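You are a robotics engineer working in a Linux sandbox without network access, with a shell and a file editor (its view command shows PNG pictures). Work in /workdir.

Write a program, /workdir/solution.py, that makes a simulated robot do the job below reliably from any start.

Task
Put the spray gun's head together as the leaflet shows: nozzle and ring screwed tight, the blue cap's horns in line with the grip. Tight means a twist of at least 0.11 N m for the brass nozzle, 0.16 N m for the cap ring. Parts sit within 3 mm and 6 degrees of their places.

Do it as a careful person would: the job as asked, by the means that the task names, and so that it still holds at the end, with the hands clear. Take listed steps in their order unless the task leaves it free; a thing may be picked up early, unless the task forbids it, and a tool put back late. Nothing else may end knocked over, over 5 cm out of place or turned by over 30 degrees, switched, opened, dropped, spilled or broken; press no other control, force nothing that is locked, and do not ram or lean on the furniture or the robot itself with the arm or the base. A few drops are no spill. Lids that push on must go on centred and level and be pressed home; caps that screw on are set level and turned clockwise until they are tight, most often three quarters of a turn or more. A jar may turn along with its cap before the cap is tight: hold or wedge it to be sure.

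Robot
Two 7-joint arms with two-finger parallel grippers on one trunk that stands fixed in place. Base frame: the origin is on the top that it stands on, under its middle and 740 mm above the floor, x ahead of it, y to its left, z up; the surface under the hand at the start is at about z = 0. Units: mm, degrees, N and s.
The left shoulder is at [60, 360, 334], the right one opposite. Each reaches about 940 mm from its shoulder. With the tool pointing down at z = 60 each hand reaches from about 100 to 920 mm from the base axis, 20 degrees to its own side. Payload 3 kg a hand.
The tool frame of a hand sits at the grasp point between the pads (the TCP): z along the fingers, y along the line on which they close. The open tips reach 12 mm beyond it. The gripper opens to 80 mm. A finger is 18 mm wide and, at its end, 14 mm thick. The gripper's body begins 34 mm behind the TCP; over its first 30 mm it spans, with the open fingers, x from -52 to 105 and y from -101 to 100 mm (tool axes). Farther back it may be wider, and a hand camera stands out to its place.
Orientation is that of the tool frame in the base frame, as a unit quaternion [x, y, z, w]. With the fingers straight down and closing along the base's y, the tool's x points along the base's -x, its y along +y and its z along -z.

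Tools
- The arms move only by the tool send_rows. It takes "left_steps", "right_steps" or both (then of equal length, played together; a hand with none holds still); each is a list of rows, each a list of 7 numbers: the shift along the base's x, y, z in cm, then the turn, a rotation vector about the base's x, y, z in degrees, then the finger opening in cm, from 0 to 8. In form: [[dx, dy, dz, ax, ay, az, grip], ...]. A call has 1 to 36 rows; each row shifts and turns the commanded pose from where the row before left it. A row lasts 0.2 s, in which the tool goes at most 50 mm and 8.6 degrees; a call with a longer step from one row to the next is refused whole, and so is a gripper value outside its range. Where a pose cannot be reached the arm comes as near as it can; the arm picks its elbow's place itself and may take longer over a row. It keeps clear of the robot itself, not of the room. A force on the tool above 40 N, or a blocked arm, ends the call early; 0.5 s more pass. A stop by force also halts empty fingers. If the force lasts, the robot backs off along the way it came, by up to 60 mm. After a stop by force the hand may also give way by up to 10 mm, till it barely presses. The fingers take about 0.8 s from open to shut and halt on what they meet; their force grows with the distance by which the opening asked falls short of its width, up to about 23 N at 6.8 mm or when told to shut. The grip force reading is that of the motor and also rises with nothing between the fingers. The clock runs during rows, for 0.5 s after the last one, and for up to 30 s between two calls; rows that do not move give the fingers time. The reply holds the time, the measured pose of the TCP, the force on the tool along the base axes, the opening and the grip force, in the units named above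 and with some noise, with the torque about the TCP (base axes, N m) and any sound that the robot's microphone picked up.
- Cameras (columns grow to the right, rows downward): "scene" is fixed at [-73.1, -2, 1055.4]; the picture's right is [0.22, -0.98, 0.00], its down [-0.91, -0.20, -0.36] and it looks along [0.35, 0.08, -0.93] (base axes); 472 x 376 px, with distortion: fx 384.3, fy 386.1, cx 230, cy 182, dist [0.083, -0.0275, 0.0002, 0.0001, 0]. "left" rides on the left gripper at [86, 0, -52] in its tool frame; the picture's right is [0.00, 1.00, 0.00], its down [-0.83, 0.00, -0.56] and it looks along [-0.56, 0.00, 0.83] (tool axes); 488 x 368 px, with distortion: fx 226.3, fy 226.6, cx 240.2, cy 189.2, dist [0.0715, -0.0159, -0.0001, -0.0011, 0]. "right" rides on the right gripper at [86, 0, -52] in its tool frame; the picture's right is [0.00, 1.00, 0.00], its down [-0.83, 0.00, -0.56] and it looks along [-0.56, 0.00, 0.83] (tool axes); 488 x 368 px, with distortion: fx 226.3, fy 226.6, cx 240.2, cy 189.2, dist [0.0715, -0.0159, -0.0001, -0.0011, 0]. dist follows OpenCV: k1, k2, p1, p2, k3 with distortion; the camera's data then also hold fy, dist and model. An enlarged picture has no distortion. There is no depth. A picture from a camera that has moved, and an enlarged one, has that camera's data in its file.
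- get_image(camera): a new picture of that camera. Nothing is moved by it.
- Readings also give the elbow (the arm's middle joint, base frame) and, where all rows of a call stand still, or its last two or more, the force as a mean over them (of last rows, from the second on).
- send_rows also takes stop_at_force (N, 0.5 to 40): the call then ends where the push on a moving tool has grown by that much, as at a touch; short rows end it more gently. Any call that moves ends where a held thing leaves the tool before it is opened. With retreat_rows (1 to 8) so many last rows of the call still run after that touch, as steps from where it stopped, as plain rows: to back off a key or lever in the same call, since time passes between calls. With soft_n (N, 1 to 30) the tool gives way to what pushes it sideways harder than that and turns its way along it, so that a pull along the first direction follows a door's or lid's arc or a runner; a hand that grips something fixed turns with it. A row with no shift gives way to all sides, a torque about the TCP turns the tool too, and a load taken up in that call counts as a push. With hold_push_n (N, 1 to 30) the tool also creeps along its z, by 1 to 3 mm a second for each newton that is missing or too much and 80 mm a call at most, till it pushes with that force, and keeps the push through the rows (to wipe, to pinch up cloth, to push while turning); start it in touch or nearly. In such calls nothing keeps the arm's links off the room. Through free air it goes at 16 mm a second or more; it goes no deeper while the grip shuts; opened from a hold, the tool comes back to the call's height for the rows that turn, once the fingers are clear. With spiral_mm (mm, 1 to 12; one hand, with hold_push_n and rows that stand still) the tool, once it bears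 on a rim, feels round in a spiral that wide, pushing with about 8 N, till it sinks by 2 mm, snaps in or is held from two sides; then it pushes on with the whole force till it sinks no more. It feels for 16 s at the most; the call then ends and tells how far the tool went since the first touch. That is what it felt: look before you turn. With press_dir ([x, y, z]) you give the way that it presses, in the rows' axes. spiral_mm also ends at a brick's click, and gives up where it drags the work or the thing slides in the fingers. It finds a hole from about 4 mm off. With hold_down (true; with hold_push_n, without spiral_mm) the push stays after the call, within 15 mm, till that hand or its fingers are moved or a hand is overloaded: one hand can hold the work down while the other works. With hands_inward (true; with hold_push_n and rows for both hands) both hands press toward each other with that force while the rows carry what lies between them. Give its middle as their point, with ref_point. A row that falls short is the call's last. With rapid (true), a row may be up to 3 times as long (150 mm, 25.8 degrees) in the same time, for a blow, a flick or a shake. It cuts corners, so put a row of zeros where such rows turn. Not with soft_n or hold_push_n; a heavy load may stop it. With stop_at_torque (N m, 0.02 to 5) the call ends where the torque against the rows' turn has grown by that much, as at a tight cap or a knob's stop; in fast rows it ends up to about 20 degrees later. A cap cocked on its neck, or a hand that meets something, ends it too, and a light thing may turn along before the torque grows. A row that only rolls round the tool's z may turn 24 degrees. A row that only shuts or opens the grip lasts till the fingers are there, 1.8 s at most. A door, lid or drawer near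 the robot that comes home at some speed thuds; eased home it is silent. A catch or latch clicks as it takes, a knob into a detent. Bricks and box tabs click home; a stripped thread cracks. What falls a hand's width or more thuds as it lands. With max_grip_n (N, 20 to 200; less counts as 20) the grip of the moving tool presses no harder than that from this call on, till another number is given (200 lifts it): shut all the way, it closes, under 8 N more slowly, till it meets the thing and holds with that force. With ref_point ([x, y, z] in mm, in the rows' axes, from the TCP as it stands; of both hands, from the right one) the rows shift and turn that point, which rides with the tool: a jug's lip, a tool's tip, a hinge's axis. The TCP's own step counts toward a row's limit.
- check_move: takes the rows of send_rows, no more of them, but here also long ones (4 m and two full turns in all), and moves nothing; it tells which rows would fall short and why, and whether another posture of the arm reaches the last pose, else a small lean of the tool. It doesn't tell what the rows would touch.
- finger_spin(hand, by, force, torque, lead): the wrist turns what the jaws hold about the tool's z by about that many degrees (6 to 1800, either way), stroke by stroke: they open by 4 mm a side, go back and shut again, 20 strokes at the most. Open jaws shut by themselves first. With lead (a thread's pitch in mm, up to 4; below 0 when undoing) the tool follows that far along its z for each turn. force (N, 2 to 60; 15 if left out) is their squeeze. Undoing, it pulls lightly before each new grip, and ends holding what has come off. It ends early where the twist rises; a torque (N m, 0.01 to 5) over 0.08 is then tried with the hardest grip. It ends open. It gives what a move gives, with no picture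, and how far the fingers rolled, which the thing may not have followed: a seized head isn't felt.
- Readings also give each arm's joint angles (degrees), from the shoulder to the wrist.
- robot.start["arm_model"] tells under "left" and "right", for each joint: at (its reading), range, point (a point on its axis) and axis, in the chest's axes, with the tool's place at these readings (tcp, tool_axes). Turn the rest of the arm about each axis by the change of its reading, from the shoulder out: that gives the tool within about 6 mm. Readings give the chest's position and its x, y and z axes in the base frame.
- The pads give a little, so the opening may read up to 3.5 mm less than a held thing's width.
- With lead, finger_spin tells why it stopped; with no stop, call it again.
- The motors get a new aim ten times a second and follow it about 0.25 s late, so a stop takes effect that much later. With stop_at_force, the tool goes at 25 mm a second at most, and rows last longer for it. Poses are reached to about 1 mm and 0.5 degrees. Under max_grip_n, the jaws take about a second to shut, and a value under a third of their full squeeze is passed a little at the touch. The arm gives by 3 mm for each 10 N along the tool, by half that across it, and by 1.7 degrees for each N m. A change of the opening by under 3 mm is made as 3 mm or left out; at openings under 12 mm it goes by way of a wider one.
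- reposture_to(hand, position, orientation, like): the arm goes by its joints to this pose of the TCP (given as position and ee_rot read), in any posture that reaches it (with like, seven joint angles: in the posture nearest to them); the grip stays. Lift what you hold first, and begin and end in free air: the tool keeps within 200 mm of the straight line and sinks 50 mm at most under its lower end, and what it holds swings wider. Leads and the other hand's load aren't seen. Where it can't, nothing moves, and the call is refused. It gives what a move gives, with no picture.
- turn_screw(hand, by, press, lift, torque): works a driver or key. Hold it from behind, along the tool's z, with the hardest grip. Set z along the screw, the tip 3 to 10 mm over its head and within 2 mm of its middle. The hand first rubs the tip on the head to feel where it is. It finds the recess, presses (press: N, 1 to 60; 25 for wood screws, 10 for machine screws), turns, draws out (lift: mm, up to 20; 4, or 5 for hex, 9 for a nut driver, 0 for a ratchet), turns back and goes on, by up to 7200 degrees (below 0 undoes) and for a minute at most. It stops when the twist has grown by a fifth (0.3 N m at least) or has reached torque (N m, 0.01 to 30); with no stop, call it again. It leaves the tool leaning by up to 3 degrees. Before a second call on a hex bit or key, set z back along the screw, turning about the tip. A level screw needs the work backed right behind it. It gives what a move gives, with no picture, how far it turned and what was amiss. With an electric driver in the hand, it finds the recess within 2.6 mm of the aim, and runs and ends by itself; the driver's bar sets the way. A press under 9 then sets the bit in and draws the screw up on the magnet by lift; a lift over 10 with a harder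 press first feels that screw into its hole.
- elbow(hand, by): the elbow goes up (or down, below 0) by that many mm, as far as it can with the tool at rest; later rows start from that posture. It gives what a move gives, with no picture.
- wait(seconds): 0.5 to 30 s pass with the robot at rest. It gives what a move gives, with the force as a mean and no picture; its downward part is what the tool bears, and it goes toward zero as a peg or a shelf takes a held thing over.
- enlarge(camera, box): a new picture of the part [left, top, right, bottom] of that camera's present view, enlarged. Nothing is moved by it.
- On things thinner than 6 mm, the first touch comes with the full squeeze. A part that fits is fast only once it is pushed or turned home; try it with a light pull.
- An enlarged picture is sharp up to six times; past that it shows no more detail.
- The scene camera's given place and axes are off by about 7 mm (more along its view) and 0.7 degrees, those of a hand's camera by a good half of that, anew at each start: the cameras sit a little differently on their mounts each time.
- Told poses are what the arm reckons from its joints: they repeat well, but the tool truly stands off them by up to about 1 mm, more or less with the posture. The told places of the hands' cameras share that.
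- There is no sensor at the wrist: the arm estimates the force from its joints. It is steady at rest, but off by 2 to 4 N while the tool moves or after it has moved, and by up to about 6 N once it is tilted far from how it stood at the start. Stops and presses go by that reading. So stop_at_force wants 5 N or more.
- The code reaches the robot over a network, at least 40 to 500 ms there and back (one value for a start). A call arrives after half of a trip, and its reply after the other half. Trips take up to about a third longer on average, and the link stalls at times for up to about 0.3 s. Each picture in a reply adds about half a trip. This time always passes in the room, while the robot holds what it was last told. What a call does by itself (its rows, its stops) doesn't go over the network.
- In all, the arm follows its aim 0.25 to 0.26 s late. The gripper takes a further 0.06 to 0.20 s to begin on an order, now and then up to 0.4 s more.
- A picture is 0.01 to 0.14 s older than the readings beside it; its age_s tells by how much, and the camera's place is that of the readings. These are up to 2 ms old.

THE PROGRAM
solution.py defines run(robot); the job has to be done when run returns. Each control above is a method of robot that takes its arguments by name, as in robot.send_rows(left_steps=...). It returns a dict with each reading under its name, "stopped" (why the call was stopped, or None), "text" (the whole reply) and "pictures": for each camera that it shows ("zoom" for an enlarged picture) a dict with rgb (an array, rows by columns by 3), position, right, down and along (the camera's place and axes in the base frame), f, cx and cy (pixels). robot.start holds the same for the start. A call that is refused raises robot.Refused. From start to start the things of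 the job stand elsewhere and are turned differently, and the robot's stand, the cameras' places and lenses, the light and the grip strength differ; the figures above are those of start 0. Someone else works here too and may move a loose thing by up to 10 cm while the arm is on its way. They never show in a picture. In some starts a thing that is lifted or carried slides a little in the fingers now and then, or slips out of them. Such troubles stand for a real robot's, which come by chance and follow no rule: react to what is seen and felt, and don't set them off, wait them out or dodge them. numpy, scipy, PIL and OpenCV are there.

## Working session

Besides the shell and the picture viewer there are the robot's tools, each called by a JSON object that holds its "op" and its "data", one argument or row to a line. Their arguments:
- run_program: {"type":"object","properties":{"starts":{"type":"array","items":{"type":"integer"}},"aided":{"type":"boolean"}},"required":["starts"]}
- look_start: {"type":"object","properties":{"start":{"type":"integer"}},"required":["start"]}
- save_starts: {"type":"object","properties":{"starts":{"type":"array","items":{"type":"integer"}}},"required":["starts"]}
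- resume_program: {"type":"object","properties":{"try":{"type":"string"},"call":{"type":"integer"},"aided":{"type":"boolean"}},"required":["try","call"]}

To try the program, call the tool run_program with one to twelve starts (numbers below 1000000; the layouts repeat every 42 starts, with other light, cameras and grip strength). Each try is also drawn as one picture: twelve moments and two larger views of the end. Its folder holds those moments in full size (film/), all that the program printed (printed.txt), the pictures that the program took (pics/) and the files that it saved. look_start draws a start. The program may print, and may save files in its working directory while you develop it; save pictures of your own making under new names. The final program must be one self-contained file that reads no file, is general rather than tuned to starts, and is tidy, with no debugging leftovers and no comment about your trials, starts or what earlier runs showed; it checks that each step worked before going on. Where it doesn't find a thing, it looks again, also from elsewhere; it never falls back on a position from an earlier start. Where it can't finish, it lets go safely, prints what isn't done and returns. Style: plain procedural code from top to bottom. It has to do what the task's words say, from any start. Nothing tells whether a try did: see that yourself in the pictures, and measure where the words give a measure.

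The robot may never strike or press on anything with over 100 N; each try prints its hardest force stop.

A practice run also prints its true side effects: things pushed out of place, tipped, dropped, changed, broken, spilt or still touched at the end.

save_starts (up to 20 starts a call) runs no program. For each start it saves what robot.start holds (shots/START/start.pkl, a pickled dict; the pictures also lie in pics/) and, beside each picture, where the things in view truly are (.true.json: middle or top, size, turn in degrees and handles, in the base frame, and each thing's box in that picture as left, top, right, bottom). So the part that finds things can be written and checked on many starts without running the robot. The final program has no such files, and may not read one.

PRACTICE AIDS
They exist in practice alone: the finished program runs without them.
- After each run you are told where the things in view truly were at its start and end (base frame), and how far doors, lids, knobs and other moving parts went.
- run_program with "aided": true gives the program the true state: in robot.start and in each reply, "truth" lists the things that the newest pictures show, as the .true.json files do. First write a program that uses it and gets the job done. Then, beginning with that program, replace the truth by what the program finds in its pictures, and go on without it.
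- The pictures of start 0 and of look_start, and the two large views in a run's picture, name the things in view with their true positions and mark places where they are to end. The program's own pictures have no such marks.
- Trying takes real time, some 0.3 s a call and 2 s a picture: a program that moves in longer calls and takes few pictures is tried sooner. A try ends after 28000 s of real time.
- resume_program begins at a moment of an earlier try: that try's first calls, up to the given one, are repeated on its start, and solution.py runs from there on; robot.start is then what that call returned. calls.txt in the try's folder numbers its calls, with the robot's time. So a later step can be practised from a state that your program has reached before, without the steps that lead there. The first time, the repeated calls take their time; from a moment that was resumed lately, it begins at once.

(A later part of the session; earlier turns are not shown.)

```bash
cd /workdir && cat src/d_move.py
```

```text
# ---------------------------------------------------------------- moving and taking pictures

STILL = np.zeros(3), np.zeros(3)


def act(w, control, **arguments):
    w.reading = getattr(w.robot, control)(**arguments)
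    return w.reading


def tool_pose(w, hand):
    return np.array(w.reading[hand + "_position"], float), Rotation.from_quat(w.reading[hand + "_ee_rot"]).as_matrix()


def width_of(w, hand):
    return w.reading[hand + "_width"]


def holding(w, hand):
    return hand in w.held and width_of(w, hand) > 2


def got_through(w, hand):
    """Whether the last move ran to its end. One that ended because the part slipped out is a setback."""
    if not w.reading["stopped"]:
        return True
    if hand in w.held:
        act(w, "wait", seconds=0.5)
        if not holding(w, hand):
            raise Setback("it has slipped out of the fingers")
    return False


def send(w, hand, steps, **options):
    """Play (shift, turn) steps with the present grip order; tells whether all were played.

    The arm stops within a millimetre of its aim, and rows add to that aim, so track is kept of it.
    """
    rows = [[*map(float, np.divide(shift, 10)), *map(float, spin), float(w.grip[hand]) / 10] for shift, spin in steps]
    act(w, "send_rows", **{hand + "_steps": rows}, **options)
    position, shift = tool_pose(w, hand)[0], np.sum([shift for shift, _ in steps], 0)
    if w.reading["stopped"]:
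        shift = unit(shift) * (unit(shift) @ (position - w.aim[hand]))
    miss = position - w.aim[hand] - shift
    w.aim[hand] = position - miss * (0 if np.linalg.norm(miss) > 2 or "hold_push_n" in options else 0.9)
    return got_through(w, hand)


def slide(w, hand, shift, spin=(0, 0, 0), step=25.0, rest=0, **options):
    """Shift and turn the tool along a straight line; tells whether it got through."""
    count = int(max(np.linalg.norm(shift) / step, np.linalg.norm(spin) / 7)) + 1
    steps = [(np.divide(shift, count), np.divide(spin, count))] * count + [STILL] * rest
    return all(send(w, hand, steps[first:first + 36], **options) for first in range(0, len(steps), 36))


def slide_to(w, hand, pose, **options):
    """Go straight to the pose; tells whether the tool arrived."""
    through = slide(w, hand, pose[0] - w.aim[hand], rotvec(pose[1] @ tool_pose(w, hand)[1].T), **options)
    position, rotation = tool_pose(w, hand)
    return through and np.linalg.norm(pose[0] - position) < 2.5 and np.linalg.norm(rotvec(pose[1] @ rotation.T)) < 2


def set_grip(w, hand, width):
    w.grip[hand] = float(np.clip(width, 0, 80))
    if width > 0:
        w.held.pop(hand, None)
    send(w, hand, [STILL])
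    return width_of(w, hand)


def riding_balls(w, hand):
    """The fingers, and a ball round whatever they hold."""
    balls = finger_balls(width_of(w, hand))
    return np.vstack([balls, [[0, 0, 6, 26]]]) if hand in w.held else balls


def travel(w, hand, goal):
    """Take the arm to a posture by a free route; tells whether it arrived."""
    arm, extra = w.arms[hand], riding_balls(w, hand)
    route = joint_route(w, hand, goal, extra, 0) or joint_route(w, hand, goal, extra, 25)
    for posture in route or ():
        start = joints_of(w, hand)
        pieces = int(np.max(np.abs(posture - start) / [50, 50, 50, 50, 70, 70, 170])) + 1
        for joints in np.linspace(start, posture, pieces + 1)[1:]:
            position, rotation = tool_poses(arm, joint_motions(arm, joints[None]))
            try:
                act(w, "reposture_to", hand=hand, position=position[0].tolist(),
                    orientation=Rotation.from_matrix(rotation[0]).as_quat().tolist(), like=joints.tolist())
            except w.robot.Refused:
                return False
            reached = tool_pose(w, hand)[0]
            w.aim[hand] = position[0] if np.linalg.norm(position[0] - reached) < 1.5 else reached
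            if not got_through(w, hand):
                return False
    if route is None: print('NO ROUTE', hand, joints_of(w, hand), goal)  #DBG
    return route is not None


def crowding(slack):
    """What it costs to come near the robot itself, which the arm refuses to do from some point on."""
    return np.where(slack > -18, 4 * np.maximum(1 - slack / 20, 0) ** 2, np.inf)


def rest_for(w, hand, joints):
    """For each stack of postures, the other arm's resting posture that leaves it most room, and a cost."""
    flat, present = joints.reshape(-1, 7), joints_of(w, other(hand))
    slack = np.array([partner_slack(w, hand, flat, rest).reshape(joints.shape[:-1]).min(-1) for rest in REST_POSTURES])
    cost = np.array([0, 0.3, 0.6])[:, None] + crowding(slack) + (np.abs(REST_POSTURES - present).max(1) > 12)[:, None]
    return cost.argmin(0), cost.min(0)


def rise(w, hand, height):
    """Lift the hand straight up, as far as that touches nothing."""
    position, rotation = tool_pose(w, hand)
    rises = np.linspace(0, height, 11)
    balls = place_balls(np.vstack([HAND_BALLS, riding_balls(w, hand)]), position + np.outer(rises, EZ), rotation)
    gap = np.minimum(gun_gap(w, balls), room_gap(w, balls))
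    free = np.cumprod(gap > min(gap[0] - 1, 4)) > 0
    slide(w, hand, EZ * rises[free][-1], rest=1, stop_at_force=20)


def park(w, hand, rest=0):
    """Take the arm to a resting posture, the given one if it can; tells whether it got to one."""
    for goal in REST_POSTURES[[rest, rest, rest - 1, rest - 2]]:
        if np.abs(joints_of(w, hand) - goal).max() < 12 or travel(w, hand, goal):
            return True
        rise(w, hand, 50)
    return False


def reach_options(w, hand, paths, costs=0.0):
    """Ways for the arm to pass through each path, a list of tool poses, cheapest first.

    An option holds the path's index and last pose, the joints at its first pose and the other arm's resting posture.
    """
    arm = w.arms[hand]
    joints, owners, cost = postures(w, hand, [path[-1] for path in paths])
    stack, good = [joints], np.ones(len(joints), bool)
    for k in range(len(paths[0]) - 2, -1, -1) if len(joints) else ():
        joints, reached = solve_joints(arm, np.array([paths[i][k][0] for i in owners]),
                                       np.array([paths[i][k][1] for i in owners]), joints, 8, 0.0)
        good &= reached & (np.abs(joints - stack[-1]).max(1) < 60)
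        stack.append(joints)
    stack, owners, cost = np.stack(stack[::-1], 1)[good], owners[good], cost[good]
    if not len(stack):
        return []
    room, own = (slack.reshape(stack.shape[:2]).min(1) for slack in own_slack(w, hand, stack.reshape(-1, 7)))
    rest, rest_cost = rest_for(w, hand, stack)
    costs = costs + np.array([failure_cost(w, hand, path[-1]) for path in paths])
    cost = cost + rest_cost + costs[owners] + crowding(own) + np.where(room > 0, 2 * np.clip(1 - room / 20, 0, 1), np.inf) \
        + travel_cost(stack[:, 0], joints_of(w, hand))
    return [SimpleNamespace(hand=hand, index=owners[k], pose=paths[owners[k]][-1], joints=stack[k, 0], rest=rest[k], cost=cost[k])
            for k in np.argsort(cost) if np.isfinite(cost[k])]


def failure_cost(w, hand, pose):
    """Poses like those that did not work out before are tried last."""
    return 10 * sum(old_hand == hand and np.linalg.norm(old[0] - pose[0]) < 25 and np.linalg.norm(rotvec(old[1] @ pose[1].T)) < 28
                    for old_hand, old in w.failures)


def take_option(w, options, tries=4):
    """Travel to the first of the options that can be got to, and return it."""
    tried = []
    for option in options:
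        if any(option.hand == old.hand and np.abs(option.joints - old.joints).max() < 25 for old in tried):
            continue
        park(w, other(option.hand), option.rest)
        if hasattr(option, "grip") and abs(w.grip[option.hand] - option.grip.opening) > 3:
            set_grip(w, option.hand, option.grip.opening)
        if travel(w, option.hand, option.joints):
            return option
        tried.append(option)
        w.failures.append((option.hand, option.pose))
        rise(w, option.hand, 30)
        if len(tried) == tries:
            break
    return None


def free_options(w, hand, poses, costs=0.0):
    """Options for reaching those of the poses that lie well in free air."""
    balls = np.vstack([HAND_BALLS, riding_balls(w, hand)])
    placed = place_balls(balls, np.array([p[0] for p in poses]), np.array([p[1] for p in poses]))
    free = np.minimum(ground_gap(w, placed) - 35, np.minimum(gun_gap(w, placed), room_gap(w, placed)) - 8) > 0
    return reach_options(w, hand, [[p] for p in poses], costs + np.where(free, 0, np.inf))


def travel_cost(a, b):
    return np.linalg.norm((a - b) * [1, 1, 1, 1, 0.6, 0.6, 0.3], axis=-1) / 60


def told_pose(picture):
    axes = np.array([picture["right"], picture["down"], picture["along"]], float).T
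    return np.array(picture["position"], float), Rotation.from_matrix(axes).as_matrix()


def view_of(w, camera, picture):
    told = told_pose(picture)
    if camera not in HANDS:
        return make_view(picture, told)
    tool = compose(told, inverse(w.told_mount[camera]))
    return make_view(picture, compose(tool, w.mount[camera]), tool, width_of(w, camera))


def wide_view(w, camera):
    return view_of(w, camera, w.robot.get_image(camera=camera)["pictures"][camera])


def enlarged(w, camera, middle, half_height):
    """An enlarged view round a pixel of the camera's whole picture."""
    size = np.array(w.lens[camera]["rgb"].shape[1::-1], float)
    half = size / size[1] * np.clip(half_height, size[1] / 13, size[1] / 2)
    middle = np.clip(middle, half, size - half)
    box = np.r_[middle - half, middle + half].round().astype(int).tolist()
    return view_of(w, camera, w.robot.enlarge(camera=camera, box=box)["pictures"]["zoom"])


def camera_pose(w, camera):
    return compose(tool_pose(w, camera), w.mount[camera]) if camera in HANDS else told_pose(w.lens[camera])


def close_view(w, camera, points, margin):
    """An enlarged view that holds the points, with a margin in mm round them."""
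    lens, seen = w.lens[camera], local(np.atleast_2d(points), camera_pose(w, camera))
    depth = np.maximum(seen[:, 2:], 30)
    flat = seen[:, :2] / depth
    flat *= 1 + lens.get("dist", [0])[0] * np.sum(flat ** 2, 1, keepdims=True)
    pixels, border = [lens["cx"], lens["cy"]] + lens["f"] * flat, lens["f"] * margin / depth
    low, high = (pixels - border).min(0), (pixels + border).max(0)
    return enlarged(w, camera, (low + high) / 2, np.max((high - low) * [0.76, 1]) / 2)


def viewing_pose(w, hand, point, distance, yaw, lean, offside=0.0):
    """The tool pose that has the point at this distance, offside degrees toward the fingers from the camera's axis."""
    rotation, (eye, axes) = leaning(yaw, lean), w.mount[hand]
    return point - rotation @ (eye + distance * axes @ turn(-EX * offside) @ EZ), rotation


def make_world(robot):
    """What is known of the robot and the room.

    parts holds the poses of the loose parts in the base frame, seated those of the parts on
    the head in the gun's frame, and held, by hand, the pose of a carried part in the tool.
    """
    start = robot.start
    w = SimpleNamespace(robot=robot, reading=start, arms={hand: make_arm(start, hand) for hand in HANDS},
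                        grip={hand: 80.0 for hand in HANDS}, aim={}, lens=dict(start["pictures"]), told_mount={}, mount={},
                        board=None, gun=None, leaflet=None, stack_top=27.0, stack_radius=6.0,
                        parts={}, seated={}, held={}, last_seen={}, failures=[], fitters={})
    act(w, "wait", seconds=1)
    for hand in HANDS:
        w.aim[hand] = tool_pose(w, hand)[0]
        w.lens[hand] = robot.get_image(camera=hand)["pictures"][hand]
        w.mount[hand] = w.told_mount[hand] = compose(inverse(tool_pose(w, hand)), told_pose(w.lens[hand]))
    return w
```

```bash
cd /workdir && cat src/e_look.py
```

```text
# ---------------------------------------------------------------- finding things

def calibrate(w, hand):
    """Find how the hand's camera really sits, from the open fingers' pads in its picture."""
    origin, told = (np.zeros(3), np.eye(3)), w.told_mount[hand]
    pads = wire_shape([(edge + [0, 40, 0]) * [1, side, 1] for edge in PAD_EDGES for side in (1, -1)])
    position, rotation = tool_pose(w, hand)
    views = [close_view(w, hand, position + side * 45 * rotation[:, 1], 27) for side in (1, -1)]
    shifts = grid(span(12, 0.8), span(12, 0.8), span(24, 1.6)) @ told[1].T
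    scores = 0
    for view in views:
        view.pose, view.tool = told, None
        points, _, normals = visible_edges(view, pads, origin, 2.0)
        scores += edge_scores(view, project(view, points - shifts[:, None]), normals, 3)
    rough = shifted(told, shifts[scores.argmax()])
    numbers, shares = fit_edges(lambda x: [(view, nudged(rough, x), pads, origin) for view in views],
                                [5, 5, 5, 0.25, 0.25, 0.25], (1.0, 0.6, 0.4, 0.3), spacing=0.4)
    if shares.min() > 0.5:
        w.mount[hand] = nudged(rough, numbers)
    return shares.min() > 0.5


def look_down(w, point, hands=HANDS, height=520.0):
    """Bring a hand's camera high over the point; returns that hand, or None."""
    options = []
    for hand in hands:
        choices = grid([0, -30, 30, -60, 60, -90, 90, 180], [-32, -20], [0, 50, -50])
        poses = [viewing_pose(w, hand, point, height + rise, yaw, lean, -32 - lean) for yaw, lean, rise in choices]
        options += free_options(w, hand, poses, np.abs(choices - [0, -32, 0]) @ [0.03, 0.05, 0.02])
    option = take_option(w, sorted(options, key=lambda option: option.cost))
    return option and option.hand


def planar(pose, x, y, yaw):
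    return pose[0] + [x, y, 0], turn(EZ * yaw) @ pose[1]


def warmth(rgb):
    rgb = rgb.astype(np.float32)
    return (rgb[..., 0] - rgb[..., 2]) / (rgb[..., 0] + rgb[..., 2] + 20)


def largest_patch(mask):
    """The pixels (column, row) of the mask's largest patch."""
    count, labels, stats, _ = cv2.connectedComponentsWithStats(cv2.morphologyEx(np.uint8(mask), cv2.MORPH_OPEN, np.ones((3, 3))))
    return np.argwhere(labels == 1 + stats[1:, -1].argmax())[:, ::-1] if count > 1 else np.zeros((0, 2))


def wood_in(view):
    warm = cv2.GaussianBlur(warmth(view.rgb), (0, 0), 1)
    return warm > np.median(warm) + 0.14


def find_board(view):
    """The pose of the wooden board, as far as it shows, and whether all of it does."""
    points = on_level(view, largest_patch(wood_in(view)), BOARD_SIZE[2])
    if len(points) < 1500:
        return None, False
    middle, size, yaw = cv2.minAreaRect(np.float32(points[:, :2]))
    yaw = (yaw + 90 * (size[0] > size[1]) + 90) % 180 - 90
    rough = np.array([*middle, BOARD_SIZE[2] / 2]), turn(EZ * yaw)
    numbers, shares = fit_edges(lambda x: [(view, view.pose, SHAPES["board"], planar(rough, *x))], [15, 15, 3], (16, 10, 6, 5), spacing=6)
    return planar(rough, *numbers), shares[0] > 0.4 and np.abs(sorted(size) - BOARD_SIZE[:2]).max() < 45


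def leaflet_pose(x, y, yaw):
    return np.array([x, y, 0.0]), turn(EZ * yaw) @ turn(EY * LEAFLET_LEAN)


def find_leaflet(view, board):
    """The pose of the leaflet behind the board, from where its pale face begins; or None."""
    half, height = LEAFLET_SIZE[0] / 2, LEAFLET_SIZE[1]
    rim = np.array([(0, y, 0) for y in np.linspace(-half + 10, half - 10, 20)]
                   + [(0, side * half, z) for side in (1, -1) for z in np.linspace(10, height / 2, 10)])
    inward = np.array([EZ] * 20 + [-EY] * 10 + [EY] * 10)
    light = cv2.GaussianBlur(np.log(view.rgb.astype(np.float32) + 10), (0, 0), 0.8)
    blocked = behind_fingers(view, on_level(view, grid(range(view.size[1]), range(view.size[0]))[:, ::-1], 0))
    usable = cv2.erode(np.float32(~blocked.reshape(view.size[::-1]) & view.rgb.any(2)), np.ones((7, 7)))
    best = np.array([board[0][0] + 220, board[0][1], 0])
    for reach, step, depth in (((130, 420, 30), (5, 10, 3), 7), ((8, 14, 3), (1, 2, 0.5), 3)):
        trials = best + grid(*map(span, reach, step))
        rotations = turn(trials[:, 2:] * EZ) @ turn(EY * LEAFLET_LEAN)
        within, beyond = (project(view, (trials * [1, 1, 0])[:, None] + (rim + side * depth * inward) @ rotations.transpose(0, 2, 1))
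                          for side in (1, -1))
        rise = (sample(light, within) - sample(light, beyond)).min(-1)
        scores = (np.clip(rise / 0.25, -1, 1) * sample(usable, within) * sample(usable, beyond)).mean(1)
        best = trials[scores.argmax()]
    return leaflet_pose(*best) if scores.max() > 0.3 else None


def find_gun(w, hand, view):
    """The pose of the gun's head over its stand's plate, or None."""
    plate = top_rim(*PLATE)
    middle, shifts = w.board[0] * [1, 1, 0] + EZ * HEAD_HEIGHT, grid(span(70, 5), span(180, 5), [0]) @ w.board[1].T
    rough = max((best_shift(view, plate, (middle - 40 * turn(EZ * yaw) @ EY, turn(EZ * yaw)), shifts, 4.0, 60)
                 for yaw in range(0, 180, 4)), key=lambda found: found[1])[0]
    view = close_view(w, hand, rough[0] + rough[1] @ [0, 40, -70], 130)
    numbers, shares = fit_edges(lambda x: [(view, view.pose, plate, planar(rough, *x))], [8, 8, 3], (8, 5, 3, 2), spacing=3)
    ends = [compose(planar(rough, *numbers), end) for end in ((np.zeros(3), np.eye(3)), (80 * EY, turn(EZ * 180)))]
    gun = max((best_shift(view, SHAPES["head"], end, grid(span(6, 1), span(6, 1), [0]), 1.0) for end in ends),
              key=lambda found: found[1])[0]
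    gun, share = fit_pose([close_view(w, hand, gun[0], 30)], SHAPES["head"], gun, (2, 2, 0.3), 0.01)
    return gun if min(shares[0], share) > 0.4 else None


def solid_corners(solid):
    if len(solid) == 2:
        return grid(*zip(*solid)).astype(float)
    a, b, radius = np.array(solid[0], float), np.array(solid[1], float), solid[2]
    rim = turn(np.outer(np.arange(0, 360, 30), EZ)) @ EX * radius * 1.04 @ swing(EZ, b - a).T
    return np.vstack([a + rim, b + rim])


def silhouette(view, points):
    """Which pixels the convex hull of the points covers."""
    mask = np.zeros(view.rgb.shape[:2], np.uint8)
    if local(points, view.pose)[:, 2].max() > 5:
        cv2.fillConvexPoly(mask, cv2.convexHull(np.int32(np.round(np.clip(project(view, points), -3e4, 3e4)))), 1)
    return mask > 0


def open_ground(w, view):
    """Which pixels show the board or the table, rather than the gun, the leaflet or the robot."""
    base = np.zeros(3), np.eye(3)
    things = [(base, MAST_SOLIDS), (w.gun, GUN_SOLIDS + [((0, 0, 0), (0, 0, w.stack_top), w.stack_radius + 3)])]
    things += [(base, foot_solids(arm)) for arm in w.arms.values()]
    if w.leaflet is not None:
        half = LEAFLET_SIZE[0] / 2 + 3
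        things.append((w.leaflet, [((0, -half, -2), (1, half, LEAFLET_SIZE[1]))]))
    if view.tool is not None:
        things.append((view.tool, [((-x, side * (view.width / 2 + inner), near), (x, side * (view.width / 2 + outer), far))
                                   for side in (1, -1) for x, inner, outer, near, far in FINGER_BOXES]))
    covered = np.any([silhouette(view, pose[0] + solid_corners(solid) @ pose[1].T) for pose, solids in things for solid in solids], 0)
    return cv2.erode(np.uint8(view.rgb.any(2) & ~covered), np.ones((5, 5), np.uint8))


def standing_out(image, scale, size):
    """By how much things up to this size in mm rise above their surroundings."""
    shrink = min(1.5 / scale, 1)
    wide, narrow = (np.ones((2 * int(scale * shrink * across / 2) + 1,) * 2, np.uint8) for across in (62, size))
    rim = max(len(wide), len(narrow))
    small = np.pad(cv2.resize(image, None, fx=shrink, fy=shrink, interpolation=cv2.INTER_AREA), rim, "edge")
    ground = cv2.morphologyEx(cv2.morphologyEx(small, cv2.MORPH_CLOSE, wide), cv2.MORPH_OPEN, narrow)
    return image - cv2.resize(ground[rim:-rim, rim:-rim], image.shape[::-1])


def likeness(view, name, scale):
    """Per pixel, from 0 to 1: how much it looks like the part, at scale pixels to the mm."""
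    red, green, blue = np.moveaxis(np.log(cv2.GaussianBlur(view.rgb.astype(np.float32), (0, 0), 0.8) + 10), 2, 0)
    if name == "seal":
        value = standing_out(np.minimum(red, blue), scale, 36) / 0.2 - 0.1 - 5 * np.maximum(np.abs(red - blue) - 0.2, 0)
    elif name == "nozzle":
        value = standing_out(np.minimum(red, green) - blue, scale, 40) / 0.3 - 0.1
    elif name == "ring":
        value = standing_out(-np.maximum(red, blue), scale, 70) / 0.3 - 0.2 - 2 * np.abs(red - blue)
    else:
        value = (red - green - 0.4 if name == "baffle" else blue - red - 0.3) / 0.2
    return np.clip(value, 0, 1)


def sightings(w, view, name):
    """Places in the view that look like the part: (strength, point), the likeliest first."""
    nearest = on_level(view, view.size / 2, 15.0)
    scale = view.focal / local(nearest, view.pose)[2]
    strength = cv2.GaussianBlur(likeness(view, name, scale) * open_ground(w, view), (0, 0), 0.75 * scale * SHAPES[name].radius)
    found = []
    for _ in range(3):
        _, peak, _, pixel = cv2.minMaxLoc(strength)
        point = on_level(view, pixel, 15.0)
        if peak > 0.1 and beside_board(w, point) < 330:
            found.append((peak, point))
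        cv2.circle(strength, pixel, int(scale * 2 * SHAPES[name].radius), 0, -1)
    return found


def settled(w, name, pose, eye):
    """The pose moved along the line of sight till the part rests on the board or the table."""
    hull = pose[0] + SHAPES[name].hull @ pose[1].T
    lowest = hull[:, 2].min()
    level = ground_level(w, hull[hull[:, 2] < lowest + 4].mean(0), 3)
    way = middle_of(name, pose) - eye
    return shifted(pose, way * (level - lowest) / way[2])


def lying_ways(name):
    """Rotations in which the part may lie: on a face, on its side or across the board's edge."""
    axes = [(tilt, heading) for tilt in (20, 42) for heading in range(0, 360, 45)]
    for tilt in RESTING_TILTS[name]:
        axes += [(tilt, heading) for heading in range(0, 1 if tilt % 180 == 0 else 180 if name in REVERSIBLE else 360, 12)]
    return [turn(EZ * heading) @ turn(EY * tilt) @ turn(EZ * roll)
            for tilt, heading in axes for roll in ((0,) if SHAPES[name].round else range(0, 180, 30))]


def unsupported(w, name, pose):
    """Whether the part could not stay in this pose, since it leans on nothing."""
    tilt = tilt_of(pose)
    resting = np.abs(np.array(RESTING_TILTS[name]) - (min(tilt, 180 - tilt) if name in REVERSIBLE else tilt)).min() < 8
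    return not resting and np.ptp(ground_level(w, pose[0] + SHAPES[name].hull @ pose[1].T * 1.15, 0)) == 0


def recognise(w, view, name, point, rotations):
    """The pose of the part near the point, from these rough rotations; None if it is not there."""
    shape, eye = SHAPES[name], view.pose[0]
    scale = view.focal / np.linalg.norm(point - eye)
    shown = open_ground(w, view) * silhouette(view, point + grid(*[(-shape.radius - 17, shape.radius + 17)] * 2, [-15, 15])) > 0
    alike = likeness(view, name, scale) * shown
    shifts = grid(span(10, 1.25), span(10, 1.25), [0])

    def colours(pose):
        """How much of the outline the part's colour fills, and how much of that colour the outline holds."""
        within = alike[shown & silhouette(view, pose[0] + shape.hull @ pose[1].T)]
        return within.sum() / max(len(within), 1), within.sum() / max(alike.sum(), 1)

    def merit(found):
        pose, edges = found
        return edges + np.dot(colours(pose), (0.5, 1.5)) - 0.15 * (unsupported(w, name, pose) or tilt_of(pose) > 135)

    def refined(pose):
        give = 15 if tilt_of(pose) > 5 else 4
        for reaches, lift in (((2.5, 1.8, 1.2), 1.5), ((1.2, 0.8, 0.5, 0.4), 1.0 if give > 4 else 0.1)):
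            pose, share = fit_pose([view], shape, settled(w, name, pose, eye), (5, 5, lift), give, reaches=reaches)
        return pose, share

    guesses = [best_shift(view, shape, settled(w, name, (point - r[:, 2] * shape.height / 2, r), eye), shifts, 1.0, 120)
               for r in rotations]
    pose, share = max((refined(pose) for pose, _ in sorted(guesses, key=merit)[-8:]), key=merit)
    fill, held = colours(pose)
    print('   recognise', name, middle_of(name, pose), round(tilt_of(pose)), np.round(np.array([share, fill, held]) * 100))  #DBG
    if name in REVERSIBLE and tilt_of(pose) > 90:
        pose = compose(pose, (EZ * shape.height, turn(EX * 180)))
    if tilt_of(pose) < 6:
        rotation = swing(pose[1][:, 2], EZ) @ pose[1]
        pose = middle_of(name, pose) - EZ * shape.height / 2, rotation
    return pose if share > 0.42 and fill > 0.25 and held > 0.55 else None


def spot_parts(w, hand, view, names):
    """Take a close look at whatever looks like one of these parts in the view, and note those that are."""
    for name in names:
        for _, point in sightings(w, view, name):
            pose = recognise(w, close_view(w, hand, point, 40), name, point, lying_ways(name))
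            if pose:
                w.parts[name] = pose
                break


def loose_parts(w):
    return [name for name in ORDER if name not in w.seated]


def survey(w):
    """Find the board, the leaflet, the gun and the loose parts from high above."""
    places = [np.array([310.0, y, 0]) for y in (0, -450, 450, -200, 200)]
    for _ in range(8):
        point = places.pop(0) if places else np.array([400.0, 0, 0])
        hand = look_down(w, point, height=540)
        view = hand and wide_view(w, hand)
        board, whole = find_board(view) if view else (None, False)
        if board is None:
            continue
        above = board[0] * [1, 1, 0] + 30 * EX
        if np.linalg.norm((above - point) * [2, 1, 1]) > 150:
            places.insert(0, above)
        elif whole:
            w.board, w.leaflet = board, find_leaflet(view, board)
            gun = find_gun(w, hand, view)
            if gun:
                w.gun = gun
                spot_parts(w, hand, view, loose_parts(w))
                return
            places.insert(0, above + np.array([-40, 40, 0]) * (1 if point[1] < above[1] + 20 else -1))
    raise Trouble("the gun is not to be seen")


def forget(w, name):
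    if name in w.parts:
        w.last_seen[name] = w.parts.pop(name)[0]


def search(w, name):
    """Look for a part, from over where it was and then from all round the board; tells whether it was found."""
    middle = w.board[0] * [1, 1, 0]
    places = [(0, 0, 540), (-90, 250, 420), (-90, -250, 420), (130, 220, 460), (130, -220, 460), (-110, 0, 400), (120, 0, 460),
              (50, 520, 500), (50, -520, 500)]
    forget(w, name)
    if name in w.last_seen:
        places.insert(0, (*(w.last_seen[name] - middle)[:2] * 0.7, 450))
    for x, y, height in places:
        hand = look_down(w, middle + [x, y, 0], height=height)
        if hand:
            spot_parts(w, hand, wide_view(w, hand), loose_parts(w))
            if name in w.parts:
                return True
    return False


def look_closely(w, hand, name):
    """Measure a part again, and the board's edge beside it; tells whether it was still there."""
    middle = middle_of(name, w.parts[name])
    view = close_view(w, hand, middle, SHAPES[name].radius + 24)
    pose = recognise(w, view, name, middle, [w.parts[name][1]] + lying_ways(name))
    if pose:
        w.parts[name] = pose
        numbers, shares = fit_edges(lambda x: [(view, view.pose, SHAPES["board"], planar(w.board, *x, 0))], [2, 2], (3, 2, 1.2),
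                                    [(SHAPES[name], pose)], 1.5)
        print('   board', numbers, shares)  #DBG
        if shares[0] > 0.5:
            w.board = planar(w.board, *numbers, 0)
    return pose is not None


def find_held(view, name, held):
    """The pose in the tool of the part between the fingers, and whether it has slid or swung; no pose if it does not show."""
    shape, spin = SHAPES[name], 0.01 if SHAPES[name].round else 8

    def moved(pose, numbers):
        pivot = middle_of(name, pose)
        swung = turn(numbers[3:5] @ np.eye(3)[:2])
        return compose(view.tool, (pivot + numbers[:3] + swung @ (pose[0] - pivot), swung @ pose[1] @ turn(EZ * numbers[5])))

    def refined(pitches, shifts, spread):
        rough = max((best_shift(view, shape, moved(held, np.array([0, 0, 0, 0, pitch, 0])), shifts @ view.tool[1].T, 0.7, 140)
                     for pitch in pitches), key=lambda guess: guess[1])[0]
        rough = compose(inverse(view.tool), rough)
        numbers, shares = fit_edges(lambda x: [(view, view.pose, shape, moved(rough, x))], spread, (1.5, 1.0, 0.6, 0.4), spacing=0.6)
        return shares[0], compose(inverse(view.tool), moved(rough, numbers))

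    kept = refined([0], np.zeros((1, 3)), [0.5, 0.3, 0.5, 0.7, 1.5, spin])
    loose = max((refined(pitch + span(8, 8), grid(span(9, 0.7), [0], span(10, 0.7)), [1.5, 0.3, 1.5, 1, 8, spin])
                 for pitch in span(48, 24)), key=lambda fit: fit[0])
    print('   held', name, held[0], *[f"| {p[0]} ax{p[1][:2, 2] * 57.3} y{np.degrees(np.arctan2(p[1][1,0],p[1][1,1])):.0f} {s:.2f}" for s, p in (kept, loose)])  #DBG
    share, pose = loose if loose[0] > kept[0] + 0.04 else kept
    return pose if share > 0.4 else None, share > kept[0]


def head_shapes(w, but=None):
    """The head and the parts that are on it: name, shape and pose."""
    return [("head", SHAPES["head"], w.gun)] + [(name, SHAPES[name], compose(w.gun, pose))
                                                 for name, pose in w.seated.items() if name != but]


def find_head(w, view, cover=None, but=None):
    """Measure again where the head is, with the parts on it; tells whether it shows where it should."""
    covers = [(shape, pose) for _, shape, pose in head_shapes(w)] + ([cover] if cover else [])
    shown = [entry for entry in head_shapes(w, but) if len(visible_edges(view, *entry[1:], 0.7, covers)[0]) > 45]
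    if not shown:
        return False
    shifts = grid(span(4.5, 0.5), span(4.5, 0.5), [0])
    rough = shifts[np.argmax(sum(shift_scores(view, shape, pose, shifts, 0.7, 120, covers) for _, shape, pose in shown))]
    covers = [(shape, shifted(pose, rough)) for _, shape, pose in head_shapes(w)] + ([cover] if cover else [])

    def staging(numbers):
        return [(view, view.pose, shape, shifted(pose, rough + numbers[:3] + play))
                for (_, shape, pose), play in zip(shown, numbers[3:].reshape(-1, 3))]

    spread = [1.5, 1.5, 0.3] + [play for name, _, _ in shown for play in PLAY[name]]
    numbers, shares = fit_edges(staging, spread, (1.2, 0.8, 0.5, 0.4), covers, 0.5)
    print('   head', w.gun[0] + rough + numbers[:3], rough + numbers[:3], numbers[6:], shares * 100)  #DBG
    if shares.mean() > 0.35:
        w.gun = shifted(w.gun, rough + numbers[:3])
    return shares.mean() > 0.35


def find_on_gun(w, view, name):
    """The pose, in the gun's frame, of a part that is on the head, well or askew; None if it does not show there."""
    shape, covers = SHAPES[name], [(shape, pose) for _, shape, pose in head_shapes(w, name)]
    yaws = [0] if shape.round else range(0, 180, 8)

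    def refined(rotations, shifts, spread, give):
        guesses = [best_shift(view, shape, compose(w.gun, (EZ * HOME[name], rotation)), shifts, 0.7, 200, covers)
                   for rotation in rotations]
        return fit_pose([view], shape, max(guesses, key=lambda guess: guess[1])[0], spread, give, covers,
                        reaches=(1.5, 1.0, 0.6, 0.4), spacing=0.5)

    levels = np.arange(-2, 30, 0.6)
    pose, share = refined([turn(EZ * yaw) for yaw in yaws], grid([0], [0], levels), (0.3, 0.3, 2), 2)
    if share < 0.55 or local(pose[0], w.gun)[2] > SET_ON[name] + 1.5:
        for heading in range(0, 360, 45):
            tilted = [turn(turn(EZ * heading) @ EX * tilt) @ turn(EZ * yaw) for tilt in (7, 15, 25) for yaw in yaws[::3]]
            askew = refined(tilted, grid(span(4, 1), span(4, 1), levels[::2]), (1, 1, 2), 8)
            if askew[1] > share + 0.05:
                pose, share = askew
    pose = compose(inverse(w.gun), pose)
    print('   on gun', name, pose[0], rotvec(pose[1]), round(share, 2))  #DBG
    return pose if share > 0.45 else None
```

```bash
cd /workdir && cat src/f_plan.py; cat ed.py lg.sh lib.py v5.py
```

```text
# ---------------------------------------------------------------- choosing grips

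# Where the fingers may take a part: its radius there, and from which height to which.
GRIP_ZONES = {"seal": (9.3, 0.0, 9.0), "nozzle": (9.6, 0.0, 10.5), "baffle": (16.5, 0.0, 9.0),
              "cap": (13.5, 3.5, 22.0), "ring": (22.2, 7.5, 19.0)}
# From up to this tilt a part drops onto its lower face when it is let go.
RIGHTING_TILT = {"seal": 45.0, "nozzle": 33.0, "baffle": 50.0, "cap": 36.0, "ring": 45.0}
EITHER_HAND = dict.fromkeys(HANDS, 0.0)
STAND_OFF = 50.0
TIP = 11.2
PAD_CORNERS = np.array([(x, 0, z) for x in (-9, 9) for z in (-5.5, TIP)], float)


def tilt_of(pose):
    return angle(pose[1][:, 2], EZ)


def middle_of(name, pose):
    return pose[0] + pose[1][:, 2] * SHAPES[name].height / 2


def parts_gap(w, balls, but):
    solids = [(pose[0], pose[0] + pose[1][:, 2] * SHAPES[name].height, SHAPES[name].radius)
              for name, pose in w.parts.items() if name != but]
    return (solids_distance(balls[..., :3], solids) - balls[..., 3]).min(-1) if solids else np.full(balls.shape[:-2], 99.0)


def hand_slack(w, name, positions, rotations, widths):
    """By how much the hand clears its surroundings at these poses, with the fingers at each of the widths."""
    body = place_balls(HAND_BALLS, positions, rotations)
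    fingers = place_balls(np.vstack([finger_balls(width) for width in widths]), positions, rotations)
    return np.min([ground_gap(w, body) - 4, gun_gap(w, body) - 6, room_gap(w, body) - 6, parts_gap(w, body, name) - 3,
                   gun_gap(w, fingers) - 3, room_gap(w, fingers) - 4, parts_gap(w, fingers, name) - 2], 0)


def tip_gap(w, positions, rotations, widths):
    """How far the finger tips stay off the table and, with some margin sideways, off the board."""
    x, y, z = np.meshgrid([-9, -4.5, 0, 4.5, 9], np.arange(min(widths) / 2, max(widths) / 2 + 15.9, 2), [TIP, 5, -2])
    points = np.c_[x.ravel(), np.minimum(y.ravel(), max(widths) / 2 + 14), z.ravel()]
    points = np.vstack([points, points * [1, -1, 1]]) @ np.swapaxes(rotations, -1, -2) + positions[..., None, :]
    return (points[..., 2] - ground_level(w, points, 1.5)).min(-1)


RELEASE_LEANS = np.arange(-48.0, 31, 1.5)
RELEASE_UPS = np.array([leaning(0, lean)[2] for lean in RELEASE_LEANS])
RELEASE_HEIGHTS = np.maximum(1.0 - (PAD_CORNERS @ RELEASE_UPS.T).min(0),
                             5.0 - (HAND_BALLS[:, :3] @ RELEASE_UPS.T - HAND_BALLS[:, 3:]).min(0))


def release_for(name, origins, rotation):
    """How to lean the tool so that a part held at these origins is set down upright, or else flat on its side.

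    Returns for each the lean, the part's tilt, the TCP's height over the surface and a cost.
    """
    tilts = angle(RELEASE_UPS, rotation[:, 2])
    depths = -origins @ RELEASE_UPS.T - (SHAPES[name].hull @ rotation.T @ RELEASE_UPS.T).min(0)
    heights = np.maximum(depths + 0.3, RELEASE_HEIGHTS)
    costs = np.where(tilts < RIGHTING_TILT[name], 5 * (tilts / RIGHTING_TILT[name]) ** 2, 14 + ((tilts - 90) / 12) ** 2) \
        + ((heights - depths) / 3) ** 2 + np.abs(RELEASE_LEANS) / 100
    best = costs.argmin(-1)
    return RELEASE_LEANS[best], tilts[best], np.take_along_axis(heights, best[..., None], -1)[..., 0], costs.min(-1)


def side_grips(name, pitch, seating):
    """Ways to hold the part across its axis, pitched between the pads: poses in the tool and their costs."""
    _, low, high = GRIP_ZONES[name]
    rotation = turn(EY * pitch) @ DOWN
    axis = rotation[:, 2]
    middles = np.array([(x, 0, z) for x in np.arange(-7.5, 8, 1.5) for z in np.arange(0, 14, 0.5)])
    origins = middles - axis * (low + high) / 2
    line = origins[:, None] + axis * np.linspace(low, high, 12)[:, None]
    depth = np.minimum(9 - np.abs(line[..., 0]), np.minimum(line[..., 2] + 5.5, TIP - line[..., 2]))
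    cover = np.clip(depth / 3, 0, 1).mean(1) * (high - low) / min(high - low, 13)
    keep = cover > 0.3
    if seating or name == "cap":
        keep &= ((PAD_CORNERS - origins[:, None]) @ axis).min(1) > low + (0.9 if seating else 0)
    costs = 6 * (1 - np.minimum(cover, 1)) ** 2 + 0.01 * np.abs(middles[:, 2] - 4) + (0.06 if seating else 0.01) * middles[:, 0] ** 2
    return origins[keep], rotation, costs[keep]


def grip_families(name, pose, seating):
    """Candidate grips: the tool's rotation, origins and rotation of the part in it, costs, the width held."""
    axis, tilt = pose[1][:, 2], tilt_of(pose)
    level = unit(np.cross(EZ, axis)) if tilt > 3 else unit(np.cross(EY, axis))
    steep = 55 < tilt < 125
    rolls = [r + half for r in (-12, 0, 12) for half in (0, 180)] if steep else range(0, 360, 15)
    for pitch in (0, -6, 6) if seating else np.arange(-180, 180, 4.5) if tilt > 55 else range(-45, 46, 9):
        origins, rotation, costs = side_grips(name, pitch, seating)
        costs = costs + (0.5 * abs(pitch) if seating else release_for(name, origins, rotation)[3])
        for roll in rolls if len(origins) else ():
            closing = turn(axis * roll) @ level
            tool = np.array([np.cross(closing, axis), closing, axis]).T @ rotation.T
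            if angle(tool[:, 2], -EZ) < 48:
                yield tool, origins, rotation, costs, 2 * GRIP_ZONES[name][0]
    if steep and not seating and name != "cap":
        height = SHAPES[name].height
        for side, lean in itertools.product((1, -1), (0, -15, 15)):
            ahead = turn(axis * lean) @ unit(axis * axis[2] - EZ)
            tool = np.array([np.cross(side * axis, ahead), side * axis, ahead]).T
            origins = np.array([(x, -side * height / 2, z) for x in (-4, -2, 0, 2, 4) for z in np.arange(0, 8.1, 1)])
            rotation = swing(EZ, side * EY)
            costs = 2 + 0.1 * np.abs(origins[:, 0]) + 0.02 * origins[:, 2] ** 2 + release_for(name, origins, rotation)[3]
            yield tool, origins, rotation, costs, height


def find_grips(w, name, pose, seating):
    """Grips that touch nothing else, for seating the part on the gun or for setting it down anew."""
    grips = []
    for tool, origins, rotation, costs, width in grip_families(name, pose, seating):
        positions = pose[0] - origins @ tool.T
        for play, extra in ((14, 0.0), (8, 0.7)):
            widths = (width - 1, width + play)
            gap = tip_gap(w, positions, tool, widths)
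            cost = np.where((gap > 1.0) & (costs < 25), costs + extra + 0.5 * np.clip(2 - gap, 0, 1), np.inf)
            k = cost.argmin()
            if not np.isfinite(cost[k]):
                continue
            way = positions[k] + np.array([0 * EZ, -tool[:, 2] * STAND_OFF / 2, -tool[:, 2] * STAND_OFF, EZ * 25, EZ * STAND_OFF])
            slack = hand_slack(w, name, way, np.tile(tool, (5, 1, 1)), widths).min()
            if slack > 0:
                grip = SimpleNamespace(pose=(positions[k], tool), held=(origins[k], tool.T @ pose[1]), width=width,
                                       opening=width + play, seating=seating,
                                       cost=cost[k] + 1.5 * np.clip(1 - slack / 8, 0, 1) + (angle(tool[:, 2], -EZ) / 45) ** 2)
                grips.append(grip)
                break
    return sorted(grips, key=lambda grip: grip.cost)


def grip_options(w, grips, hands, most=40):
    """Arm options for the grips, cheapest first; each carries its grip. hands holds a cost for each hand."""
    options = []
    for first in range(0, len(grips), most):
        batch = grips[first:first + most]
        paths = [[shifted(g.pose, -g.pose[1][:, 2] * STAND_OFF), shifted(g.pose, EZ * STAND_OFF), g.pose] for g in batch]
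        for hand, cost in hands.items():
            for option in reach_options(w, hand, paths, cost + np.array([g.cost for g in batch])):
                option.grip = batch[option.index]
                options.append(option)
        if options and min(option.cost for option in options) < batch[-1].cost + 7:
            break
    return sorted(options, key=lambda option: option.cost)


def plan_pick(w, name, pose):
    """Options for taking the part straight to the gun or, failing that, for laying it down better."""
    direct = grip_options(w, find_grips(w, name, pose, True), w.fitters) if tilt_of(pose) < 55 else []
    if direct and direct[0].cost < 14:
        return direct
    indirect = grip_options(w, find_grips(w, name, pose, False), EITHER_HAND)
    for option in indirect:
        option.cost += 8
    return sorted(direct + indirect, key=lambda option: option.cost)


def free_spots(w, name):
    """Level places on the board and the table round it, with a cost for what stands near."""
    spots = (w.board[0] + grid(span(200, 25), span(360, 30), [0]) @ w.board[1].T) * [1, 1, 0]
    spots[:, 2], beside = ground_level(w, spots, 0), beside_board(w, spots)
    balls = np.c_[spots + 20 * EZ, np.zeros(len(spots))][:, None]
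    tall = np.concatenate([balls, balls + [0, 0, 60, 0]], 1)
    near = np.min([gun_gap(w, tall) - 35, room_gap(w, tall) - 35, parts_gap(w, balls, name) - 25, 1.5 * np.abs(beside) - 25]
                  + [np.linalg.norm(spots - arm.foot, axis=1) - 200 for arm in w.arms.values()], 0) - SHAPES[name].radius / 2
    keep = (near > 10) & (spots[:, 0] > 120) & (ground_level(w, spots, 40) <= BOARD_SIZE[2])
    return spots[keep], 4 * np.clip(1 - near[keep] / 60, 0, 1) + (beside[keep] > 0)


def plan_set_down(w, hand, name, held, width):
    """Options for setting the held part down where it is easy to take up again."""
    lean, tilt, height, _ = release_for(name, *held)
    spots, costs = free_spots(w, name)
    reach = {h: np.linalg.norm(spots - w.arms[h].foot, axis=1) for h in HANDS}
    awkward = {h: np.clip((np.abs(reach[h] - 520) - 130) / 50, 0, 9) ** 2 for h in HANDS}
    costs = costs + awkward[hand] + np.min([awkward[h] for h in w.fitters], 0) \
        + np.linalg.norm(spots - tool_pose(w, hand)[0], axis=1) / 150
    chosen = []
    for k in np.argsort(costs):
        if len(chosen) < 8 and all(np.linalg.norm(spots[k] - spots[j]) > 50 for j in chosen):
            chosen.append(k)
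    poses, pose_costs = [], []
    for k, yaw in itertools.product(chosen, range(0, 360, 30)):
        rotation = leaning(yaw, lean)
        poses.append((spots[k] + EZ * height - rotation @ middle_of(name, held) * [1, 1, 0], rotation))
        pose_costs.append(costs[k])
    positions, rotations = np.array([p[0] for p in poses]), np.array([p[1] for p in poses])
    slack = np.min([hand_slack(w, name, positions + EZ * rise, rotations, (width, width + 16)) for rise in (0, 25, 50)], 0)
    pose_costs = np.where(slack > 0, pose_costs, np.inf)
    options, verdicts, good = reach_options(w, hand, [[shifted(p, EZ * STAND_OFF), p] for p in poses], pose_costs), {}, []
    for option in options:
        if option.index not in verdicts and len(verdicts) < 14:
            position, rotation = compose(option.pose, held)
            upright = tilt < RIGHTING_TILT[name]
            axis = EZ if upright else unit(rotation[:, 2] * [1, 1, 0])
            level = option.pose[0][2] - height
            lying = (position * [1, 1, 0] + EZ * (level + (0 if upright else SHAPES[name].radius)), swing(EZ, axis))
            later = grip_options(w, find_grips(w, name, lying, upright), w.fitters if upright else EITHER_HAND)
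            verdicts[option.index] = later[0].cost - (0 if upright else 6) if later else np.inf
        option.cost += verdicts.get(option.index, np.inf)
        if np.isfinite(option.cost):
            good.append(option)
            if verdicts[option.index] < 7 and len(good) >= 4:
                break
    return sorted(good, key=lambda option: option.cost)

def sub(f,a,b,cnt=1):
    f='/workdir/src/'+f; s=open(f).read(); assert a in s,(f,a); open(f,'w').write(s.replace(a,b,cnt))
def redef(f,name,new):
    """replace a top-level def"""
    import re
    f='/workdir/src/'+f; s=open(f).read(); a=s.index('def '+name+'(')
    m=re.search(r'\n\n\n(?=\S)',s[a:]); b=a+m.start() if m else len(s.rstrip('\n'))
    open(f,'w').write(s[:a]+new.strip('\n')+s[b:])
#!/bin/bash
# lg.sh run from-pattern to-pattern : condensed log
sed -n "/${2:-.}/,/${3:-ZZZ}/p" runs/$1/dbg.txt | sed -E 's/ q\[[^]]*\]//; s/ T\[[^,]*,[^,]*,/ Tz[/; s/stop_at_force/saf/; s/ +/ /g; s/send_r //; s/'"'"'//g' | cut -c1-${W:-190}
import pickle,time,glob,os
for f in sorted(glob.glob('/workdir/src/[a-y]_*.py')): exec(compile(open(f).read(),f,'exec'))
np.set_printoptions(suppress=True,linewidth=200,precision=2)
from dv import sheet
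def told_pose(pic): return np.array(pic['position'],float),Rotation.from_matrix(np.array([pic['right'],pic['down'],pic['along']]).T).as_matrix()
def draw(view,items,s=1,camera=None):
    im=cv2.resize(view.rgb,None,fx=s,fy=s,interpolation=cv2.INTER_CUBIC)
    v=SimpleNamespace(**{**vars(view),'pose':camera or view.pose})
    for shape,pose in items:
        _,px,n=visible_edges(v,shape,pose,0.8)
        for p in (px+.5)*s-.5: cv2.circle(im,tuple(np.int32(p*16)),int(14),(0,255,0),-1,cv2.LINE_AA,4)
    return im
def loadlog(run):
    d=pickle.load(open(sorted(glob.glob(f'/workdir/runs/{run}*'),key=len)[0]+'/log.pkl','rb')); return d['start'],d['log']
def logview(l,mount=None):
    told=told_pose(l['pic']); h=l['camera']
    if h not in HANDS or l['told_mount'] is None: return make_view(l['pic'],told)
    tool=compose(told,inverse(l['told_mount'][h]))
    return make_view(l['pic'],compose(tool,mount or l['mount'][h]),tool,l['state'][h+'_width'])
def resid(items,reach=0.7):
    """per rim: LSQ (dr,dz); per wall: dr"""
    rows={}
    for view,cam,shape,pose in items:
        slopes(view); v=SimpleNamespace(**{**vars(view),'pose':cam})
        P,px,n=visible_edges(v,shape,pose,0.5); sc=v.focal/np.linalg.norm(pose[0]-cam[0])
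        off,q=match_edges(v,px,n,reach*sc)
        r=np.hypot(P[:,0],P[:,1]); er=P*[1,1,0]/r[:,None]
        J=lambda d:np.sum((project(v,pose[0]+(P+0.01*d)@pose[1].T)-px)*n,1)/0.01
        Jr,Jz=J(er),J(EZ)
        for i in range(len(P)):
            k=[j for j,(a,b) in enumerate(shape.rims) if abs(a-r[i])<1e-3 and abs(b-P[i,2])<1e-3]
            if k: key=('rim',*shape.rims[k[0]].round(2).tolist())
            else:
                key=('other',)
                for (r0,z0),(r1,z1) in zip(shape.outline,shape.outline[1:]):
                    if z0<P[i,2]<z1 and abs(r0+(r1-r0)*(P[i,2]-z0)/(z1-z0)-r[i])<1e-2: key=('wall',float(r0),float(z0),float(z1),'lo' if P[i,2]<(z0+z1)/2 else 'hi')
            rows.setdefault(key,[]).append((Jr[i]/sc,Jz[i]/sc,off[i]/sc,q[i]))
    for k,a in sorted(rows.items(),key=str):
        a=np.array(a); A=a[:,:2]*([1,1] if k[0]=='rim' else [1,0]); wq=a[:,3].copy()
        for _ in range(8):
            x=np.linalg.solve((A.T*wq)@A+0.3*np.eye(2),(A.T*wq)@a[:,2]); wq=a[:,3]/(1+((a[:,2]-A@x)/.12)**2)
        print('  ',k,'dr,dz',x,'n',len(a),'q %.2f'%a[:,3].mean(),'inl %.2f'%wq.mean())
def loadw(run,n):
    d=pickle.load(open(sorted(glob.glob(f'/workdir/runs/{run}*'),key=len)[0]+'/log.pkl','rb'))
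    w=SimpleNamespace(robot=None,**pickle.loads(d['snaps'][n]))
    for p in w.lens.values(): p['rgb']=np.zeros(p['size'],np.uint8)
    if not hasattr(w,'reading'): w.reading=[l for l in d['log'] if l['n']<=n][-1]['state']
    return w
from lib import *
from tr import truth0
from am import AM
import sys
NAMES={'nozzle seal':'seal','brass nozzle':'nozzle','air baffle':'baffle','air cap':'cap','cap ring':'ring'}
def one(s):
    import lib
    out=[];ims=[]
    st,log=loadlog(f'020_start{s}'); T=truth0(s)
    for l in log: T.update({t['name']:t for t in l['truth'] or []})
    tag=lambda t:[logview(l) for l in log if l['tag']==t]
    w=SimpleNamespace(arms={h:make_arm(st,h) for h in HANDS},stack_top=27.,stack_radius=6.)
    v=tag('wide')[-1]; w.board,_=find_board(v); w.leaflet=find_leaflet(v,w.board)
    q=[tag('gun')[0],tag('head')[0]]; lib.close_view=lambda *a:q.pop(0)
    t=time.time(); w.gun=find_gun(w,'right',v)
    out.append(f"{s} gun {w.gun[0]-np.array(T['spray gun']['centre'])*[1,1,0]-[-.15,-17.6,148.8]} {rotvec(w.gun[1])} {time.time()-t:.1f}s")
    tiles=tag('tile')
    for N,n in NAMES.items():
        t=time.time(); c=sorted([x for v in tiles for x in sightings(w,v,n)],key=lambda x:-x[0]); C=np.array(T[N]['centre'])
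        good=[x for x in c if np.linalg.norm((x[1]-C)[:2])<20]; bad=[x for x in c if np.linalg.norm((x[1]-C)[:2])>=20]
        t1=time.time(); z=tag(N)[0]; p=recognise(w,z,n,good[0][1] if good else C,lying_ways(n))
        out.append(f"   {n:6} sight {good and round(good[0][0],2)} off {good and np.linalg.norm((good[0][1]-C)[:2]).round(1)} false {bad and (round(bad[0][0],2),bad[0][1][:2].round())} | err {p and (middle_of(n,p)-C).round(1)} tilt {p and tilt_of(p).round()}/{T[N]['tilt']} {np.round(w.last[1:],2)} {t1-t:.1f} {time.time()-t1:.1f}s")
        im=draw(z,[(SHAPES[n],p)] if p else [],2); c=np.int32(project(z,C)*2); ims.append(im[max(c[1]-95,0):c[1]+95,max(c[0]-95,0):c[0]+95] if n in('seal','nozzle') else cv2.resize(im[max(c[1]-170,0):c[1]+170,max(c[0]-170,0):c[0]+170],(190,190),interpolation=cv2.INTER_AREA))
    return out,ims
if __name__=='__main__':
    from multiprocessing import Pool
    cv2.setNumThreads(1)
    R=Pool(2).map(one,(1,2,4,7,18,19,21,24,30,33,35,41))
    print('\n'.join(sum((r[0] for r in R),[]))); sheet(sum((r[1] for r in R),[]),'pics/s1.png',10)
```

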